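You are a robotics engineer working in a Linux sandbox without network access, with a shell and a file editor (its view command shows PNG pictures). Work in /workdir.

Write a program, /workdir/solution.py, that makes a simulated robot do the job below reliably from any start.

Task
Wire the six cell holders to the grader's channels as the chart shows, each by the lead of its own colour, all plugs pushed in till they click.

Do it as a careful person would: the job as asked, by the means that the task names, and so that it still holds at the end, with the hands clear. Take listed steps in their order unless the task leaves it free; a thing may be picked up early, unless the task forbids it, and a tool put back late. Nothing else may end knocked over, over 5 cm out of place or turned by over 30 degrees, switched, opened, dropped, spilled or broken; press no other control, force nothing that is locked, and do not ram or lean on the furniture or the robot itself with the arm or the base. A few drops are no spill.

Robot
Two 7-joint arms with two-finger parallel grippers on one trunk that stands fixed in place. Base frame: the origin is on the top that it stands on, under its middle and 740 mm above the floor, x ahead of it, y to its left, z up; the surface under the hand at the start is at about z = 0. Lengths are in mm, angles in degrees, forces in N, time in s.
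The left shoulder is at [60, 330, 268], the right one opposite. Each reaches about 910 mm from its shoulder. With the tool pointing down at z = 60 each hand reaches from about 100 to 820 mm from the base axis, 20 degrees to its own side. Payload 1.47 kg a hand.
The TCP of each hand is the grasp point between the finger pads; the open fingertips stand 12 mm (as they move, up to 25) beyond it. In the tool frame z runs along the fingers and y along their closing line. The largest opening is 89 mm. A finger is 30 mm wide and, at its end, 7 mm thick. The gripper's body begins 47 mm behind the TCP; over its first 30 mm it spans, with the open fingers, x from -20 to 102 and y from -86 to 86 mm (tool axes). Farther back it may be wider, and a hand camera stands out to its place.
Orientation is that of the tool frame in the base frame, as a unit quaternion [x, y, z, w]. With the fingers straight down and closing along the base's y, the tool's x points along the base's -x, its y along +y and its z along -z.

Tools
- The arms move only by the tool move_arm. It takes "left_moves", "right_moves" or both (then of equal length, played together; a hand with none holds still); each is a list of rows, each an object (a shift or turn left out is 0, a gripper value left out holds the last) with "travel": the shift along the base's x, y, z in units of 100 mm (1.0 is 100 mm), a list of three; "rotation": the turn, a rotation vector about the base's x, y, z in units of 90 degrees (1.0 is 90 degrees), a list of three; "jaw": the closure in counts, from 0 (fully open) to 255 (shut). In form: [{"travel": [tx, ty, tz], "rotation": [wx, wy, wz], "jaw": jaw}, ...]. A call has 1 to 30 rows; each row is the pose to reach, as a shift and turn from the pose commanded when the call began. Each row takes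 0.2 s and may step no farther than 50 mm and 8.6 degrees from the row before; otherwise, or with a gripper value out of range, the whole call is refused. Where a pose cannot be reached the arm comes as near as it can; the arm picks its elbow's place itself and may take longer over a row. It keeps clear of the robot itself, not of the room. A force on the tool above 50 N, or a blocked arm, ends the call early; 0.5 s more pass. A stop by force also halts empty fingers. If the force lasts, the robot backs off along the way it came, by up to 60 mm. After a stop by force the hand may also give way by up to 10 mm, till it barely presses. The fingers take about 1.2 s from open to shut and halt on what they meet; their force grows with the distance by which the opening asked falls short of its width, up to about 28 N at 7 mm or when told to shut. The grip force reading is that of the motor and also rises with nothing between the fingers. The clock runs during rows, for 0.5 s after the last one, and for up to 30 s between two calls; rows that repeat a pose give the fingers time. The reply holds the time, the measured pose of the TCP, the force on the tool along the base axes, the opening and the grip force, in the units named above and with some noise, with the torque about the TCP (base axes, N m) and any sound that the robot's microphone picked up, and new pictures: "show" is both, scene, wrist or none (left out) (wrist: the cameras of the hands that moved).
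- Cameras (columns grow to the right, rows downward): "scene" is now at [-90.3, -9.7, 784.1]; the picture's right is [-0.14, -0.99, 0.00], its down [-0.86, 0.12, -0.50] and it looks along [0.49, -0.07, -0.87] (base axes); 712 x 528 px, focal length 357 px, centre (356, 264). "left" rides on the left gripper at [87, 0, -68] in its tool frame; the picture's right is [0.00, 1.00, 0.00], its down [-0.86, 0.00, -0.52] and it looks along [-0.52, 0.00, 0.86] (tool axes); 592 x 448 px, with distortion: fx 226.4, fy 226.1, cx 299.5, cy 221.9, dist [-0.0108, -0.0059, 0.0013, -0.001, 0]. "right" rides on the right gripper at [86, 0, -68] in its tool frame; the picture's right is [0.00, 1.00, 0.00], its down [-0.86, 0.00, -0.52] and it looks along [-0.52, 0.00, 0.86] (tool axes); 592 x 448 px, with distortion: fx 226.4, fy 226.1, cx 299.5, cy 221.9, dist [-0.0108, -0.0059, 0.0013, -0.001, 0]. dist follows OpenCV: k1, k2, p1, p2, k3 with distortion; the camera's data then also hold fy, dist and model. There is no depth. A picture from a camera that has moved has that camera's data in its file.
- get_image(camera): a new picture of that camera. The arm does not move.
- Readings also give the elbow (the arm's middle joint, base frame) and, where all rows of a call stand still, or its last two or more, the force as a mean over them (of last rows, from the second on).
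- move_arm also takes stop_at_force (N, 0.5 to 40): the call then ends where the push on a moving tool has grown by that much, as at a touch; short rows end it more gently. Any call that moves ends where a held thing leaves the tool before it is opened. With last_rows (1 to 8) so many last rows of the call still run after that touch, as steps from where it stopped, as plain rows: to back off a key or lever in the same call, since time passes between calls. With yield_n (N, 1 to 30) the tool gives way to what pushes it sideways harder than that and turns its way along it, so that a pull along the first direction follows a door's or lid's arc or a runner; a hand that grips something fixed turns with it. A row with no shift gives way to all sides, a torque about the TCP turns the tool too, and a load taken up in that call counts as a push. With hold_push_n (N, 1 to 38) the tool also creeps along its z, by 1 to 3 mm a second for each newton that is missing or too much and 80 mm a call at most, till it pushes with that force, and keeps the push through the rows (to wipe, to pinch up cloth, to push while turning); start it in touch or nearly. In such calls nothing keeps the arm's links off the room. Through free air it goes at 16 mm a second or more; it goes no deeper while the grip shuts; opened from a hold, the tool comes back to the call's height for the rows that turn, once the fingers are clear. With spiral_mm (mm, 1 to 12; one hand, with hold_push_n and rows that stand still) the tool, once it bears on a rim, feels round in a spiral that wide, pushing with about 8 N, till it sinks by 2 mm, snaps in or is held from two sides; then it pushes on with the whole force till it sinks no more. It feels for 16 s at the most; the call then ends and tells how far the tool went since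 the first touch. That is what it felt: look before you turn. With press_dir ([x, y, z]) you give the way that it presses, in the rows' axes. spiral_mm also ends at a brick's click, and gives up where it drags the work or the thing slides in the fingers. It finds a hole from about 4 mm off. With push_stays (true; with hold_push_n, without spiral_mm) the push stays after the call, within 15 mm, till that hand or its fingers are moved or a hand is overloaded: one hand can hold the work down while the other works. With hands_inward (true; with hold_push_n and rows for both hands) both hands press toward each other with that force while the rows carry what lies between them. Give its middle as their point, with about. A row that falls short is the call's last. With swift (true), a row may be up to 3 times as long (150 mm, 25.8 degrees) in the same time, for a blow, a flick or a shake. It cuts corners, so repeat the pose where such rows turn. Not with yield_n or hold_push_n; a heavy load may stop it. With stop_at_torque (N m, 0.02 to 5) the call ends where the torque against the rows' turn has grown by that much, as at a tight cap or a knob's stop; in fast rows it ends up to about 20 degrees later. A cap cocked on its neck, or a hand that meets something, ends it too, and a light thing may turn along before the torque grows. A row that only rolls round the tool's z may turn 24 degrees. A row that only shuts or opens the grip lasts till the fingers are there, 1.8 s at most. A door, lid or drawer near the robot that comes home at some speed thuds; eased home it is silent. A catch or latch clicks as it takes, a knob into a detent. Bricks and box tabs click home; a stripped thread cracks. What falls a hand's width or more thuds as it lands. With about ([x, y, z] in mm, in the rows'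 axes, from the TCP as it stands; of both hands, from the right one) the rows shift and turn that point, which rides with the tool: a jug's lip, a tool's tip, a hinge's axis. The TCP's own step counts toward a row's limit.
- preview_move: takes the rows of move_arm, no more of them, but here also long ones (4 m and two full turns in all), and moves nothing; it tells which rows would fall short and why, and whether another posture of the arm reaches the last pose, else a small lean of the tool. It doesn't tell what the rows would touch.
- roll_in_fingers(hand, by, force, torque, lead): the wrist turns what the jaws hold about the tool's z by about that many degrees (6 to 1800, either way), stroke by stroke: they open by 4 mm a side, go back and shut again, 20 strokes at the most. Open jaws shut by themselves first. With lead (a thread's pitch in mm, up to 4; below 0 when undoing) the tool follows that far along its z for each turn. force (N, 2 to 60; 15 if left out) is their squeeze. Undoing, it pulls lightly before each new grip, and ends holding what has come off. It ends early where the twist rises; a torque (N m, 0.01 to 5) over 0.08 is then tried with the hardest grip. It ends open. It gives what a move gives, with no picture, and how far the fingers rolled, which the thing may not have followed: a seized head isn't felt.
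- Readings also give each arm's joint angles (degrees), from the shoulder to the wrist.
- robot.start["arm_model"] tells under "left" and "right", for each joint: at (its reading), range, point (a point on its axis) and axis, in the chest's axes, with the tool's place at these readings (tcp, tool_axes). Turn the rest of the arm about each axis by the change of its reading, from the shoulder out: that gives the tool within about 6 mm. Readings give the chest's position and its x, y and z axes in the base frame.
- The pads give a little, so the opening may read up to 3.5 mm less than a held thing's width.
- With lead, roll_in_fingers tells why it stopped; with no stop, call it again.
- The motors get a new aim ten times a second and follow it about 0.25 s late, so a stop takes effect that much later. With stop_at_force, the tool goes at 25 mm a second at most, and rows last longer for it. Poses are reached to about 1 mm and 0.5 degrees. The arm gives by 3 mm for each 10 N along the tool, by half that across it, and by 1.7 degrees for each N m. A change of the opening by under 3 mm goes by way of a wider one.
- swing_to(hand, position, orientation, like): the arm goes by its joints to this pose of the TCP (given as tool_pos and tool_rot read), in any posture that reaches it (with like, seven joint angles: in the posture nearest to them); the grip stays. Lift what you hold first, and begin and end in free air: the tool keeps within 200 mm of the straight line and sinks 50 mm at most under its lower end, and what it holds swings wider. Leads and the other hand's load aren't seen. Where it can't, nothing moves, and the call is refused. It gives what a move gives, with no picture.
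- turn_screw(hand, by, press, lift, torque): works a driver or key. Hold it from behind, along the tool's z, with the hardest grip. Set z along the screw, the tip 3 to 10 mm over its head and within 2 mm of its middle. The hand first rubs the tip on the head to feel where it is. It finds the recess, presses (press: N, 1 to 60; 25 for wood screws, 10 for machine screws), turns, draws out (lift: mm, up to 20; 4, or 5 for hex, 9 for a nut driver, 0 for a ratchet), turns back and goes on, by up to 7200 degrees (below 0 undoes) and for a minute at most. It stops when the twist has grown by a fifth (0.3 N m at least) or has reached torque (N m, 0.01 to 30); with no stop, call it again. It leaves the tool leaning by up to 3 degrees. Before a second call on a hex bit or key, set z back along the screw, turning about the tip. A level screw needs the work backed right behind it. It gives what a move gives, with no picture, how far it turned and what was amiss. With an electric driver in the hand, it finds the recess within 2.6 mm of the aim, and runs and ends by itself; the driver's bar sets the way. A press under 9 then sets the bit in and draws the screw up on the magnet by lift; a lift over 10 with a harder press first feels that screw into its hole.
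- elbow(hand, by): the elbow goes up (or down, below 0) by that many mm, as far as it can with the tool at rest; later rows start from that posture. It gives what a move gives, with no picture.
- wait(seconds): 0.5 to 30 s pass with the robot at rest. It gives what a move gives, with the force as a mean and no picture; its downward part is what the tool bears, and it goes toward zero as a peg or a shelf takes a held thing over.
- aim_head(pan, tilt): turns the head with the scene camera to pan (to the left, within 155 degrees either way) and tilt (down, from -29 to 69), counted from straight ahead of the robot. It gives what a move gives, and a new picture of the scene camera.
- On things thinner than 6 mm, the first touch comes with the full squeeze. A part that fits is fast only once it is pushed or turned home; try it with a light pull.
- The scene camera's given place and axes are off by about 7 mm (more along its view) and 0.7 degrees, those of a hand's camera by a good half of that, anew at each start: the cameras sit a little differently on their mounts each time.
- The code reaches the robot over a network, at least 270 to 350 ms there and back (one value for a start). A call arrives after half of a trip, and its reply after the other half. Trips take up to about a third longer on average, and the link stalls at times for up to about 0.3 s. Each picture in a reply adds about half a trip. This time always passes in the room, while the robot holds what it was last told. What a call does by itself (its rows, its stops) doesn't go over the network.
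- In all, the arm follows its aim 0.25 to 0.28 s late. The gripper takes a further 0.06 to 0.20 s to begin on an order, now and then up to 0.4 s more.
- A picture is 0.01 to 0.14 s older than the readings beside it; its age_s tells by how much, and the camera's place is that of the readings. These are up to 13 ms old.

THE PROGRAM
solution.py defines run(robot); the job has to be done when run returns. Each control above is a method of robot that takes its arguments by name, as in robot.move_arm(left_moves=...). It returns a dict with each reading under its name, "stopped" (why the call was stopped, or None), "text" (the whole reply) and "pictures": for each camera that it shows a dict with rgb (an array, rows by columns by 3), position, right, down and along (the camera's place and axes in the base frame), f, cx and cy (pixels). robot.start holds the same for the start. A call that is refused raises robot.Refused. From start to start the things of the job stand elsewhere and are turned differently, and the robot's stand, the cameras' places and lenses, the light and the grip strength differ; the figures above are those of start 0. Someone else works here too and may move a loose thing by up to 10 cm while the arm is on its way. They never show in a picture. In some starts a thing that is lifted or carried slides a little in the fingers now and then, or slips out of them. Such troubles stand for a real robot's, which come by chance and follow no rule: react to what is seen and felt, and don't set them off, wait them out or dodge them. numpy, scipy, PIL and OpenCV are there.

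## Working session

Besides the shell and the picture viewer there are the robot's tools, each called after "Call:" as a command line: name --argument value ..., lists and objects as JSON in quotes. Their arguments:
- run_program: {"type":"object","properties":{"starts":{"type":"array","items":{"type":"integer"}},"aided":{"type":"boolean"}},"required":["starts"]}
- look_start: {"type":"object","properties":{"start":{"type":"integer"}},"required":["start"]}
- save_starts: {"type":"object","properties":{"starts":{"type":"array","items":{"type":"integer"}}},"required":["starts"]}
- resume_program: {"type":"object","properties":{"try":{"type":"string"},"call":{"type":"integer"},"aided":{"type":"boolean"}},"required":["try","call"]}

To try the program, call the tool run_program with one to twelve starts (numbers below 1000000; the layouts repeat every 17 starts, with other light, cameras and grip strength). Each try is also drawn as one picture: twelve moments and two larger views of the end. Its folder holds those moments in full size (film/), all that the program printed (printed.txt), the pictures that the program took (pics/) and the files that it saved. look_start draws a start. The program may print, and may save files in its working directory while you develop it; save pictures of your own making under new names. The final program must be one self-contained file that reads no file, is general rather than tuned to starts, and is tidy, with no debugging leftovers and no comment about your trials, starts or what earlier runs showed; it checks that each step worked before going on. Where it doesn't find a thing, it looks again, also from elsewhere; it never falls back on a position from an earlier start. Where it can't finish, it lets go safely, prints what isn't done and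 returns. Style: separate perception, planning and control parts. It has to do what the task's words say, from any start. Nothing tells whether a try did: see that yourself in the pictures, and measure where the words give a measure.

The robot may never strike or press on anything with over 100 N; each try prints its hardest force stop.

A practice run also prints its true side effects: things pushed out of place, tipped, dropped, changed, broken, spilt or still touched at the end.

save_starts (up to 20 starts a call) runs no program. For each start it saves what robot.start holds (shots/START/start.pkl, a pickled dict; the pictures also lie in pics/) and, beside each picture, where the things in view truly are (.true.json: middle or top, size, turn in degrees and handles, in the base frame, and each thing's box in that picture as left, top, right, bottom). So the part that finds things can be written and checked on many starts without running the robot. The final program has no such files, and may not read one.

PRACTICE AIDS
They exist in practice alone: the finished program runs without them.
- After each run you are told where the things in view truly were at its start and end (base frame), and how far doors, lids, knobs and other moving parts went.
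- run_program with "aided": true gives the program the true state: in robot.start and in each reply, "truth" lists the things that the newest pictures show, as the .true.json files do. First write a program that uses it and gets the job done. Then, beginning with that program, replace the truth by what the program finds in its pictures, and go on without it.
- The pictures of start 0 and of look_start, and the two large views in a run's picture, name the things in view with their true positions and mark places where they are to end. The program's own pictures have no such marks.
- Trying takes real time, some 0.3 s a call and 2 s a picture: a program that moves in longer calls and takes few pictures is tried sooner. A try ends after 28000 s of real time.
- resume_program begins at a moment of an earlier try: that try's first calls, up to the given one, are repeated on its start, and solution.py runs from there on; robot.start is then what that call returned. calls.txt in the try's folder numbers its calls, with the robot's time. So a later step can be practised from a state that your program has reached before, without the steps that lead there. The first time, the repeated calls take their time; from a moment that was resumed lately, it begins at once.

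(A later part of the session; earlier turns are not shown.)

Call:
run_program --starts '[0,2,4,5,7,8,11,12,13,14,15,16]' --aided true

```text
start 0: the program ran to its end; ended at 1640 s after 558 calls; force stops 0; side effects: none; picture: runs/021_start0/film.png
truly, at the start (base frame, mm): red lead middle [374.0, 93.0, 3.0]; red plug middle [319.0, -47.0, 7.0], turned 90.0 degrees; red plug middle [358.0, -56.0, 7.0], turned 74.0 degrees; white lead middle [295.0, -369.0, 3.0]; white plug middle [303.0, -219.0, 7.0], turned 101.0 degrees; white plug middle [342.0, -226.0, 7.0], turned 47.0 degrees; blue lead middle [249.0, 168.0, 3.0]; blue plug middle [171.0, 39.0, 7.0], turned 90.0 degrees; blue plug middle [208.0, 24.0, 7.0], turned 94.0 degrees; yellow lead middle [387.0, -288.0, 3.0]; yellow plug middle [376.0, -139.0, 7.0], turned 86.0 degrees; yellow plug middle [416.0, -141.0, 7.0], turned 41.0 degrees; green lead middle [235.0, 170.0, 4.0]; green plug middle [273.0, 28.0, 7.0], turned -65.0 degrees; green plug middle [311.0, 40.0, 7.0], turned 54.0 degrees; purple lead middle [261.0, -199.0, 3.0]
truly, at the end (base frame, mm): red lead middle [359.0, 145.0, 22.0]; red plug middle [431.0, 10.0, 36.0], turned 35.0 degrees; red plug middle [431.0, 263.0, 36.0], turned 82.0 degrees; white lead middle [312.0, 152.0, 17.0]; white plug middle [431.0, 53.0, 36.0], turned -28.0 degrees; white plug middle [431.0, 194.0, 36.0], turned 150.0 degrees; blue lead middle [342.0, 71.0, 18.0]; blue plug middle [430.0, 125.0, 37.0], turned 29.0 degrees; blue plug middle [430.0, -76.0, 37.0], turned 5.0 degrees; yellow lead middle [311.0, -132.0, 23.0]; yellow plug middle [431.0, -34.0, 36.0], turned 54.0 degrees; yellow plug middle [431.0, -235.0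, 36.0], turned -42.0 degrees; green lead middle [343.0, -151.0, 22.0]; green plug middle [431.0, -120.0, 36.0], turned 157.0 degrees; green plug middle [431.0, -304.0, 36.0], turned -45.0 degrees; purple lead middle [327.0, -288.0, 40.0]
All six leads are plugged in as the chart shows.
real 2963 cpu 129 calls 558 clock 1640.1

start 2: the program ran to its end; ended at 1557 s after 546 calls; force stops 0; side effects: none; picture: runs/021_start2/film.png
truly, at the start (base frame, mm): red lead middle [396.0, 172.0, 3.0]; red plug middle [373.0, 31.0, 7.0], turned -72.0 degrees; red plug middle [411.0, 21.0, 7.0], turned 96.0 degrees; white lead middle [382.0, -203.0, 3.0]; white plug middle [301.0, -83.0, 7.0], turned 123.0 degrees; white plug middle [333.0, -60.0, 7.0], turned 127.0 degrees; blue lead middle [310.0, 130.0, 3.0]; blue plug middle [213.0, 15.0, 7.0], turned 63.0 degrees; blue plug middle [247.0, -6.0, 7.0], turned -7.0 degrees; yellow lead middle [409.0, -296.0, 4.0]; yellow plug middle [363.0, -161.0, 7.0], turned 111.0 degrees; yellow plug middle [400.0, -145.0, 7.0], turned 128.0 degrees; green lead middle [289.0, 231.0, 3.0]; green plug middle [279.0, 83.0, 7.0], turned -78.0 degrees; green plug middle [324.0, 85.0, 7.0], turned -57.0 degrees; purple lead middle [301.0, -290.0, 3.0]
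truly, at the end (base frame, mm): red lead middle [355.0, 164.0, 17.0]; red plug middle [430.0, 263.0, 36.0], turned 49.0 degrees; red plug middle [431.0, 10.0, 36.0], turned 95.0 degrees; white lead middle [343.0, 40.0, 17.0]; white plug middle [430.0, 194.0, 37.0], turned -139.0 degrees; white plug middle [429.0, 52.0, 37.0], turned 161.0 degrees; blue lead middle [284.0, 10.0, 4.0]; blue plug middle [310.0, -143.0, 7.0], turned 137.0 degrees; blue plug middle [314.0, -121.0, 7.0], turned -86.0 degrees; yellow lead middle [341.0, -95.0, 22.0]; yellow plug middle [427.0, -34.0, 35.0], turned 70.0 degrees; yellow plug middle [430.0, -234.0, 36.0], turned 60.0 degrees; green lead middle [321.0, -216.0, 19.0]; green plug middle [430.0, -120.0, 36.0], turned -95.0 degrees; green plug middle [430.0, -304.0, 37.0], turned -90.0 degrees; purple lead middle [367.0, -285.0, 22.0]
Not done: the blue plug of its holder, the blue plug of channel 4 (too many attempts were needed).
real 2851 cpu 182 calls 546 clock 1556.5

start 4: the program ran to its end; ended at 1533 s after 515 calls; force stops 0; side effects: none; picture: runs/021_start4/film.png
truly, at the start (base frame, mm): red lead middle [323.0, -13.0, 3.0]; red plug middle [260.0, -149.0, 7.0], turned 66.0 degrees; red plug middle [299.0, -155.0, 7.0], turned 89.0 degrees; white lead middle [267.0, -410.0, 8.0]; white plug middle [244.0, -255.0, 7.0], turned -6.0 degrees; white plug middle [288.0, -270.0, 7.0], turned -79.0 degrees; blue lead middle [174.0, 17.0, 3.0]; blue plug middle [121.0, -123.0, 7.0], turned 72.0 degrees; blue plug middle [159.0, -133.0, 7.0], turned 162.0 degrees; yellow lead middle [311.0, -402.0, 12.0]; yellow plug middle [328.0, -257.0, 7.0], turned 173.0 degrees; yellow plug middle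 [367.0, -263.0, 7.0], turned 167.0 degrees; green lead middle [181.0, 63.0, 5.0]; green plug middle [259.0, -60.0, 7.0], turned -51.0 degrees; green plug middle [293.0, -39.0, 7.0], turned 130.0 degrees; purple lead middle [251.0, -331.0, 5.0]
truly, at the end (base frame, mm): red lead middle [321.0, 79.0, 16.0]; red plug middle [380.0, -90.0, 36.0], turned -4.0 degrees; red plug middle [381.0, 163.0, 37.0], turned 37.0 degrees; white lead middle [324.0, -250.0, 38.0]; white plug middle [241.0, -405.0, 9.0], turned 35.0 degrees; white plug middle [380.0, -48.0, 36.0], turned -89.0 degrees; blue lead middle [290.0, -56.0, 24.0]; blue plug middle [380.0, 25.0, 37.0], turned 16.0 degrees; blue plug middle [380.0, -176.0, 36.0], turned -58.0 degrees; yellow lead middle [358.0, -320.0, 24.0]; yellow plug middle [340.0, -198.0, 7.0], turned 36.0 degrees; yellow plug middle [307.0, -216.0, 18.0], turned 71.0 degrees; green lead middle [315.0, -247.0, 43.0]; green plug middle [379.0, -220.0, 37.0], turned -32.0 degrees; green plug middle [380.0, -403.0, 36.0], turned 91.0 degrees; purple lead middle [345.0, -258.0, 48.0]
Not done: the white plug of its holder, the yellow plug of channel 3, the yellow plug of its holder, the purple plug of its holder (too many attempts were needed).
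real 3198 cpu 171 calls 514 clock 1533.2

start 5: the program ran to its end; ended at 851 s after 287 calls; force stops 0; side effects: none; picture: runs/021_start5/film.png
truly, at the start (base frame, mm): red lead middle [373.0, 94.0, 6.0]; red plug middle [375.0, -42.0, 7.0], turned -140.0 degrees; red plug middle [414.0, -48.0, 7.0], turned 58.0 degrees; white lead middle [250.0, -196.0, 4.0]; white plug middle [224.0, -50.0, 7.0], turned 74.0 degrees; white plug middle [264.0, -49.0, 7.0], turned 101.0 degrees; blue lead middle [284.0, 166.0, 3.0]; blue plug middle [195.0, 45.0, 7.0], turned -14.0 degrees; blue plug middle [230.0, 26.0, 7.0], turned -62.0 degrees; yellow lead middle [343.0, -340.0, 3.0]; yellow plug middle [351.0, -190.0, 7.0], turned 78.0 degrees; yellow plug middle [391.0, -198.0, 7.0], turned 34.0 degrees; green lead middle [348.0, 215.0, 3.0]; green plug middle [304.0, 73.0, 7.0], turned -132.0 degrees; green plug middle [343.0, 66.0, 7.0], turned 60.0 degrees; purple lead middle [203.0, -339.0, 3.0]
truly, at the end (base frame, mm): red lead middle [380.0, 151.0, 24.0]; red plug middle [430.0, 11.0, 36.0], turned 7.0 degrees; red plug middle [431.0, 262.0, 36.0], turned 92.0 degrees; white lead middle [360.0, 81.0, 20.0]; white plug middle [430.0, 54.0, 36.0], turned 85.0 degrees; white plug middle [430.0, 193.0, 36.0], turned -105.0 degrees; blue lead middle [352.0, 66.0, 22.0]; blue plug middle [431.0, 125.0, 37.0], turned 24.0 degrees; blue plug middle [430.0, -76.0, 36.0], turned 42.0 degrees; yellow lead middle [335.0, -192.0, 13.0]; yellow plug middle [431.0, -34.0, 36.0], turned -18.0 degrees; yellow plug middle [430.0, -235.0, 37.0], turned 177.0 degrees; green lead middle [340.0, -131.0, 17.0]; green plug middle [430.0, -303.0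, 36.0], turned -20.0 degrees; green plug middle [431.0, -119.0, 36.0], turned 99.0 degrees; purple lead middle [332.0, -294.0, 19.0]
All six leads are plugged in as the chart shows.
real 1764 cpu 89 calls 287 clock 850.5

start 7: the program ran to its end; ended at 1647 s after 554 calls; force stops 0; side effects: gr lead purple b is still touched; picture: runs/021_start7/film.png
truly, at the start (base frame, mm): red lead middle [279.0, 9.0, 3.0]; red plug middle [246.0, -134.0, 7.0], turned 79.0 degrees; red plug middle [286.0, -139.0, 7.0], turned 52.0 degrees; white lead middle [309.0, -394.0, 4.0]; white plug middle [239.0, -261.0, 7.0], turned 21.0 degrees; white plug middle [274.0, -250.0, 7.0], turned 2.0 degrees; blue lead middle [127.0, 30.0, 3.0]; blue plug middle [162.0, -116.0, 7.0], turned 113.0 degrees; blue plug middle [200.0, -102.0, 7.0], turned 79.0 degrees; yellow lead middle [329.0, -357.0, 4.0]; yellow plug middle [317.0, -214.0, 7.0], turned -72.0 degrees; yellow plug middle [358.0, -205.0, 7.0], turned 111.0 degrees; green lead middle [299.0, 109.0, 3.0]; green plug middle [299.0, -41.0, 7.0], turned 117.0 degrees; green plug middle [338.0, -36.0, 7.0], turned 68.0 degrees; purple lead middle [192.0, -354.0, 3.0]
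truly, at the end (base frame, mm): red lead middle [305.0, 45.0, 14.0]; red plug middle [380.0, -90.0, 35.0], turned 170.0 degrees; red plug middle [380.0, 163.0, 37.0], turned 24.0 degrees; white lead middle [287.0, -62.0, 24.0]; white plug middle [380.0, -48.0, 36.0], turned -123.0 degrees; white plug middle [380.0, 93.0, 36.0], turned 149.0 degrees; blue lead middle [284.0, -60.0, 14.0]; blue plug middle [380.0, 25.0, 37.0], turned -24.0 degrees; blue plug middle [379.0, -177.0, 35.0], turned 158.0 degrees; yellow lead middle [285.0, -265.0, 13.0]; yellow plug middle [380.0, -133.0, 35.0], turned 25.0 degrees; yellow plug middle [380.0, -335.0, 37.0], turned 121.0 degrees; green lead middle [263.0, -308.0, 34.0]; green plug middle [380.0, -404.0, 36.0], turned 90.0 degrees; green plug middle [380.0, -220.0, 37.0], turned 154.0 degrees; purple lead middle [318.0, -419.0, 136.0]
Not done: the red plug of its holder, the blue plug of its holder, the white plug of channel 1, the red plug of channel 2, the yellow plug of channel 3, the blue plug of channel 4, the yellow plug of its holder, the purple plug of its holder (too many attempts were needed).
real 2874 cpu 161 calls 554 clock 1646.5

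start 8: the program ran to its end; ended at 1016 s after 350 calls; force stops 0; side effects: none; picture: runs/021_start8/film.png
truly, at the start (base frame, mm): red lead middle [401.0, 100.0, 3.0]; red plug middle [352.0, -37.0, 7.0], turned 68.0 degrees; red plug middle [389.0, -50.0, 7.0], turned 68.0 degrees; white lead middle [302.0, -301.0, 3.0]; white plug middle [284.0, -152.0, 7.0], turned 164.0 degrees; white plug middle [324.0, -154.0, 7.0], turned -71.0 degrees; blue lead middle [299.0, 105.0, 3.0]; blue plug middle [254.0, -38.0, 7.0], turned 73.0 degrees; blue plug middle [293.0, -44.0, 7.0], turned 88.0 degrees; yellow lead middle [348.0, -267.0, 4.0]; yellow plug middle [355.0, -120.0, 7.0], turned 146.0 degrees; yellow plug middle [394.0, -123.0, 7.0], turned 151.0 degrees; green lead middle [357.0, 276.0, 3.0]; green plug middle [301.0, 145.0, 7.0], turned -96.0 degrees; green plug middle [350.0, 118.0, 7.0], turned -52.0 degrees; purple lead middle [263.0, -346.0, 4.0]
truly, at the end (base frame, mm): red lead middle [393.0, 100.0, 29.0]; red plug middle [430.0, 10.0, 36.0], turned 89.0 degrees; red plug middle [430.0, 263.0, 37.0], turned 62.0 degrees; white lead middle [319.0, 68.0, 18.0]; white plug middle [430.0, 52.0, 36.0], turned -26.0 degrees; white plug middle [430.0, 193.0, 35.0], turned 21.0 degrees; blue lead middle [351.0, 19.0, 23.0]; blue plug middle [430.0, -76.0, 36.0], turned 102.0 degrees; blue plug middle [430.0, 124.0, 37.0], turned 70.0 degrees; yellow lead middle [298.0, -154.0, 11.0]; yellow plug middle [430.0, -34.0, 36.0], turned -179.0 degrees; yellow plug middle [431.0, -235.0, 37.0], turned 122.0 degrees; green lead middle [361.0, -119.0, 29.0]; green plug middle [430.0, -303.0, 36.0], turned -51.0 degrees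; green plug middle [431.0, -119.0, 36.0], turned 49.0 degrees; purple lead middle [344.0, -305.0, 17.0]
All six leads are plugged in as the chart shows.
real 1973 cpu 107 calls 350 clock 1015.5

start 11: the program ran to its end; ended at 1032 s after 358 calls; force stops 0; side effects: none; picture: runs/021_start11/film.png
truly, at the start (base frame, mm): red lead middle [318.0, 42.0, 3.0]; red plug middle [372.0, -98.0, 7.0], turned 125.0 degrees; red plug middle [407.0, -78.0, 7.0], turned -15.0 degrees; white lead middle [300.0, -273.0, 3.0]; white plug middle [272.0, -124.0, 7.0], turned 107.0 degrees; white plug middle [312.0, -127.0, 7.0], turned 84.0 degrees; blue lead middle [182.0, 161.0, 3.0]; blue plug middle [170.0, 12.0, 7.0], turned 87.0 degrees; blue plug middle [210.0, 14.0, 7.0], turned 87.0 degrees; yellow lead middle [395.0, -368.0, 3.0]; yellow plug middle [352.0, -225.0, 7.0], turned 98.0 degrees; yellow plug middle [391.0, -219.0, 7.0], turned 54.0 degrees; green lead middle [256.0, 207.0, 3.0]; green plug middle [295.0, 62.0, 7.0], turned -67.0 degrees; green plug middle [332.0, 78.0, 7.0], turned 117.0 degrees; purple lead middle [210.0, -371.0, 3.0]
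truly, at the end (base frame, mm): red lead middle [329.0, 89.0, 14.0]; red plug middle [430.0, 213.0, 37.0], turned 11.0 degrees; red plug middle [430.0, -40.0, 37.0], turned 57.0 degrees; white lead middle [300.0, 80.0, 14.0]; white plug middle [430.0, 3.0, 36.0], turned 105.0 degrees; white plug middle [430.0, 144.0, 36.0], turned -96.0 degrees; blue lead middle [346.0, 16.0, 24.0]; blue plug middle [430.0, 75.0, 37.0], turned 25.0 degrees; blue plug middle [430.0, -126.0, 36.0], turned 39.0 degrees; yellow lead middle [327.0, -245.0, 17.0]; yellow plug middle [430.0, -84.0, 36.0], turned -88.0 degrees; yellow plug middle [430.0, -285.0, 35.0], turned 48.0 degrees; green lead middle [319.0, -293.0, 15.0]; green plug middle [430.0, -170.0, 36.0], turned -93.0 degrees; green plug middle [431.0, -354.0, 36.0], turned -159.0 degrees; purple lead middle [338.0, -339.0, 31.0]
All six leads are plugged in as the chart shows.
real 1934 cpu 96 calls 358 clock 1031.6

start 12: the program ran to its end; ended at 1480 s after 488 calls; force stops 0; side effects: none; picture: runs/021_start12/film.png
truly, at the start (base frame, mm): red lead middle [308.0, 82.0, 3.0]; red plug middle [309.0, -68.0, 7.0], turned 119.0 degrees; red plug middle [348.0, -62.0, 7.0], turned 31.0 degrees; white lead middle [307.0, -331.0, 3.0]; white plug middle [281.0, -184.0, 7.0], turned 9.0 degrees; white plug middle [320.0, -182.0, 7.0], turned 9.0 degrees; blue lead middle [126.0, 142.0, 3.0]; blue plug middle [166.0, -2.0, 7.0], turned 115.0 degrees; blue plug middle [203.0, 14.0, 7.0], turned 81.0 degrees; yellow lead middle [350.0, -295.0, 3.0]; yellow plug middle [360.0, -148.0, 7.0], turned 159.0 degrees; yellow plug middle [398.0, -153.0, 7.0], turned 103.0 degrees; green lead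 middle [317.0, 167.0, 3.0]; green plug middle [284.0, 21.0, 7.0], turned -95.0 degrees; green plug middle [324.0, 17.0, 7.0], turned -97.0 degrees; purple lead middle [182.0, -248.0, 3.0]
truly, at the end (base frame, mm): red lead middle [303.0, 119.0, 22.0]; red plug middle [431.0, 263.0, 37.0], turned 166.0 degrees; red plug middle [431.0, 9.0, 36.0], turned 95.0 degrees; white lead middle [346.0, 33.0, 19.0]; white plug middle [431.0, 194.0, 36.0], turned -80.0 degrees; white plug middle [431.0, 53.0, 35.0], turned 47.0 degrees; blue lead middle [312.0, 30.0, 20.0]; blue plug middle [430.0, 125.0, 37.0], turned -9.0 degrees; blue plug middle [430.0, -76.0, 36.0], turned -27.0 degrees; yellow lead middle [322.0, -82.0, 18.0]; yellow plug middle [431.0, -34.0, 36.0], turned 109.0 degrees; yellow plug middle [431.0, -235.0, 36.0], turned 91.0 degrees; green lead middle [311.0, -194.0, 38.0]; green plug middle [430.0, -120.0, 37.0], turned 150.0 degrees; green plug middle [431.0, -304.0, 36.0], turned 42.0 degrees; purple lead middle [324.0, -275.0, 25.0]
All six leads are plugged in as the chart shows.
real 2850 cpu 126 calls 488 clock 1479.7

start 13: the program ran to its end; ended at 1031 s after 354 calls; force stops 0; side effects: none; picture: runs/021_start13/film.png
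truly, at the start (base frame, mm): red lead middle [394.0, 159.0, 3.0]; red plug middle [377.0, 10.0, 7.0], turned 112.0 degrees; red plug middle [417.0, 11.0, 7.0], turned 85.0 degrees; white lead middle [268.0, -308.0, 3.0]; white plug middle [286.0, -157.0, 7.0], turned -124.0 degrees; white plug middle [324.0, -170.0, 7.0], turned 22.0 degrees; blue lead middle [284.0, 191.0, 3.0]; blue plug middle [208.0, 62.0, 7.0], turned 69.0 degrees; blue plug middle [245.0, 46.0, 7.0], turned 36.0 degrees; yellow lead middle [346.0, -321.0, 3.0]; yellow plug middle [367.0, -173.0, 7.0], turned 74.0 degrees; yellow plug middle [405.0, -184.0, 7.0], turned 29.0 degrees; green lead middle [333.0, 117.0, 3.0]; green plug middle [295.0, -28.0, 7.0], turned 96.0 degrees; green plug middle [335.0, -32.0, 7.0], turned 53.0 degrees; purple lead middle [230.0, -265.0, 3.0]
truly, at the end (base frame, mm): red lead middle [310.0, 85.0, 17.0]; red plug middle [430.0, -40.0, 36.0], turned -133.0 degrees; red plug middle [431.0, 213.0, 36.0], turned 88.0 degrees; white lead middle [354.0, -7.0, 24.0]; white plug middle [430.0, 3.0, 36.0], turned 140.0 degrees; white plug middle [429.0, 143.0, 36.0], turned -85.0 degrees; blue lead middle [351.0, 28.0, 22.0]; blue plug middle [430.0, 75.0, 37.0], turned 27.0 degrees; blue plug middle [430.0, -127.0, 37.0], turned 4.0 degrees; yellow lead middle [302.0, -221.0, 15.0]; yellow plug middle [430.0, -84.0, 36.0], turned 98.0 degrees; yellow plug middle [430.0, -285.0, 36.0], turned 72.0 degrees; green lead middle [344.0, -202.0, 25.0]; green plug middle [431.0, -170.0, 36.0], turned 175.0 degrees; green plug middle [431.0, -354.0, 36.0], turned -59.0 degrees; purple lead middle [317.0, -319.0, 21.0]
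All six leads are plugged in as the chart shows.
real 1982 cpu 109 calls 354 clock 1030.9

start 14: the program ran to its end; ended at 1323 s after 429 calls; force stops 0; side effects: none; picture: runs/021_start14/film.png
truly, at the start (base frame, mm): red lead middle [346.0, 171.0, 3.0]; red plug middle [315.0, 31.0, 7.0], turned 80.0 degrees; red plug middle [354.0, 19.0, 7.0], turned 72.0 degrees; white lead middle [296.0, -237.0, 3.0]; white plug middle [220.0, -108.0, 7.0], turned 136.0 degrees; white plug middle [257.0, -92.0, 7.0], turned 78.0 degrees; blue lead middle [89.0, 45.0, 3.0]; blue plug middle [137.0, -97.0, 7.0], turned 117.0 degrees; blue plug middle [173.0, -80.0, 7.0], turned 84.0 degrees; yellow lead middle [345.0, -338.0, 4.0]; yellow plug middle [311.0, -197.0, 7.0], turned -65.0 degrees; yellow plug middle [349.0, -186.0, 7.0], turned 81.0 degrees; green lead middle [360.0, 50.0, 3.0]; green plug middle [329.0, -96.0, 7.0], turned 99.0 degrees; green plug middle [369.0, -99.0, 7.0], turned 56.0 degrees; purple lead middle [193.0, -342.0, 3.0]
truly, at the end (base frame, mm): red lead middle [300.0, 21.0, 18.0]; red plug middle [380.0, -40.0, 35.0], turned 167.0 degrees; red plug middle [381.0, 212.0, 36.0], turned -87.0 degrees; white lead middle [246.0, 74.0, 14.0]; white plug middle [380.0, 3.0, 36.0], turned 99.0 degrees; white plug middle [380.0, 144.0, 36.0], turned 138.0 degrees; blue lead middle [273.0, -9.0, 21.0]; blue plug middle [380.0, 75.0, 37.0], turned 3.0 degrees; blue plug middle [380.0, -126.0, 37.0], turned -29.0 degrees; yellow lead middle [280.0, -234.0, 17.0]; yellow plug middle [380.0, -84.0, 36.0], turned 132.0 degrees; yellow plug middle [380.0, -285.0, 37.0], turned -90.0 degrees; green lead middle [354.0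, -63.0, 43.0]; green plug middle [380.0, -169.0, 36.0], turned 115.0 degrees; green plug middle [335.0, -32.0, 12.0], turned 21.0 degrees; purple lead middle [301.0, -360.0, 27.0]
Not done: the green plug of its holder (too many attempts were needed).
real 2331 cpu 167 calls 429 clock 1323.2

start 15: the program ran to its end; ended at 1170 s after 391 calls; force stops 0; side effects: none; picture: runs/021_start15/film.png
truly, at the start (base frame, mm): red lead middle [387.0, 97.0, 3.0]; red plug middle [362.0, -50.0, 7.0], turned 170.0 degrees; red plug middle [402.0, -52.0, 7.0], turned 134.0 degrees; white lead middle [282.0, -186.0, 3.0]; white plug middle [248.0, -38.0, 7.0], turned 102.0 degrees; white plug middle [288.0, -44.0, 7.0], turned 72.0 degrees; blue lead middle [186.0, 226.0, 3.0]; blue plug middle [183.0, 76.0, 7.0], turned 98.0 degrees; blue plug middle [222.0, 81.0, 7.0], turned 64.0 degrees; yellow lead middle [397.0, -344.0, 3.0]; yellow plug middle [371.0, -206.0, 7.0], turned 138.0 degrees; yellow plug middle [408.0, -192.0, 7.0], turned 84.0 degrees; green lead middle [373.0, 165.0, 3.0]; green plug middle [337.0, 20.0, 7.0], turned 96.0 degrees; green plug middle [377.0, 16.0, 7.0], turned 53.0 degrees; purple lead middle [235.0, -301.0, 3.0]
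truly, at the end (base frame, mm): red lead middle [326.0, 125.0, 26.0]; red plug middle [430.0, 262.0, 37.0], turned 91.0 degrees; red plug middle [430.0, 10.0, 36.0], turned 69.0 degrees; white lead middle [297.0, 127.0, 20.0]; white plug middle [430.0, 53.0, 37.0], turned 124.0 degrees; white plug middle [430.0, 194.0, 37.0], turned -178.0 degrees; blue lead middle [293.0, 35.0, 17.0]; blue plug middle [430.0, -76.0, 36.0], turned -12.0 degrees; blue plug middle [431.0, 125.0, 36.0], turned 83.0 degrees; yellow lead middle [302.0, -162.0, 15.0]; yellow plug middle [430.0, -35.0, 36.0], turned -82.0 degrees; yellow plug middle [430.0, -235.0, 37.0], turned 106.0 degrees; green lead middle [295.0, -228.0, 14.0]; green plug middle [430.0, -304.0, 36.0], turned 157.0 degrees; green plug middle [430.0, -120.0, 36.0], turned 133.0 degrees; purple lead middle [338.0, -298.0, 19.0]
All six leads are plugged in as the chart shows.
real 2278 cpu 129 calls 391 clock 1169.8

start 16: the program ran to its end; ended at 1154 s after 408 calls; force stops 0; side effects: none; picture: runs/021_start16/film.png
truly, at the start (base frame, mm): red lead middle [368.0, 226.0, 4.0]; red plug middle [377.0, 74.0, 7.0], turned -83.0 degrees; red plug middle [416.0, 88.0, 7.0], turned -62.0 degrees; white lead middle [309.0, -236.0, 3.0]; white plug middle [281.0, -89.0, 7.0], turned 115.0 degrees; white plug middle [321.0, -87.0, 7.0], turned 61.0 degrees; blue lead middle [280.0, 87.0, 3.0]; blue plug middle [197.0, -38.0, 7.0], turned 58.0 degrees; blue plug middle [233.0, -55.0, 7.0], turned -153.0 degrees; yellow lead middle [385.0, -248.0, 3.0]; yellow plug middle [371.0, -99.0, 7.0], turned 87.0 degrees; yellow plug middle [411.0, -101.0, 7.0], turned 43.0 degrees; green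 lead middle [352.0, 151.0, 4.0]; green plug middle [297.0, 13.0, 7.0], turned -26.0 degrees; green plug middle [333.0, 2.0, 7.0], turned 18.0 degrees; purple lead middle [225.0, -311.0, 3.0]
truly, at the end (base frame, mm): red lead middle [313.0, 157.0, 12.0]; red plug middle [430.0, 10.0, 37.0], turned 2.0 degrees; red plug middle [431.0, 263.0, 36.0], turned 86.0 degrees; white lead middle [294.0, 84.0, 16.0]; white plug middle [429.0, 193.0, 36.0], turned -83.0 degrees; white plug middle [429.0, 53.0, 36.0], turned -98.0 degrees; blue lead middle [360.0, 19.0, 33.0]; blue plug middle [430.0, -76.0, 36.0], turned -4.0 degrees; blue plug middle [430.0, 125.0, 37.0], turned 90.0 degrees; yellow lead middle [312.0, -146.0, 11.0]; yellow plug middle [430.0, -34.0, 35.0], turned -3.0 degrees; yellow plug middle [430.0, -235.0, 37.0], turned 132.0 degrees; green lead middle [291.0, -210.0, 14.0]; green plug middle [430.0, -304.0, 37.0], turned -1.0 degrees; green plug middle [430.0, -121.0, 36.0], turned -161.0 degrees; purple lead middle [338.0, -294.0, 14.0]
All six leads are plugged in as the chart shows.
real 2239 cpu 129 calls 408 clock 1153.8
```

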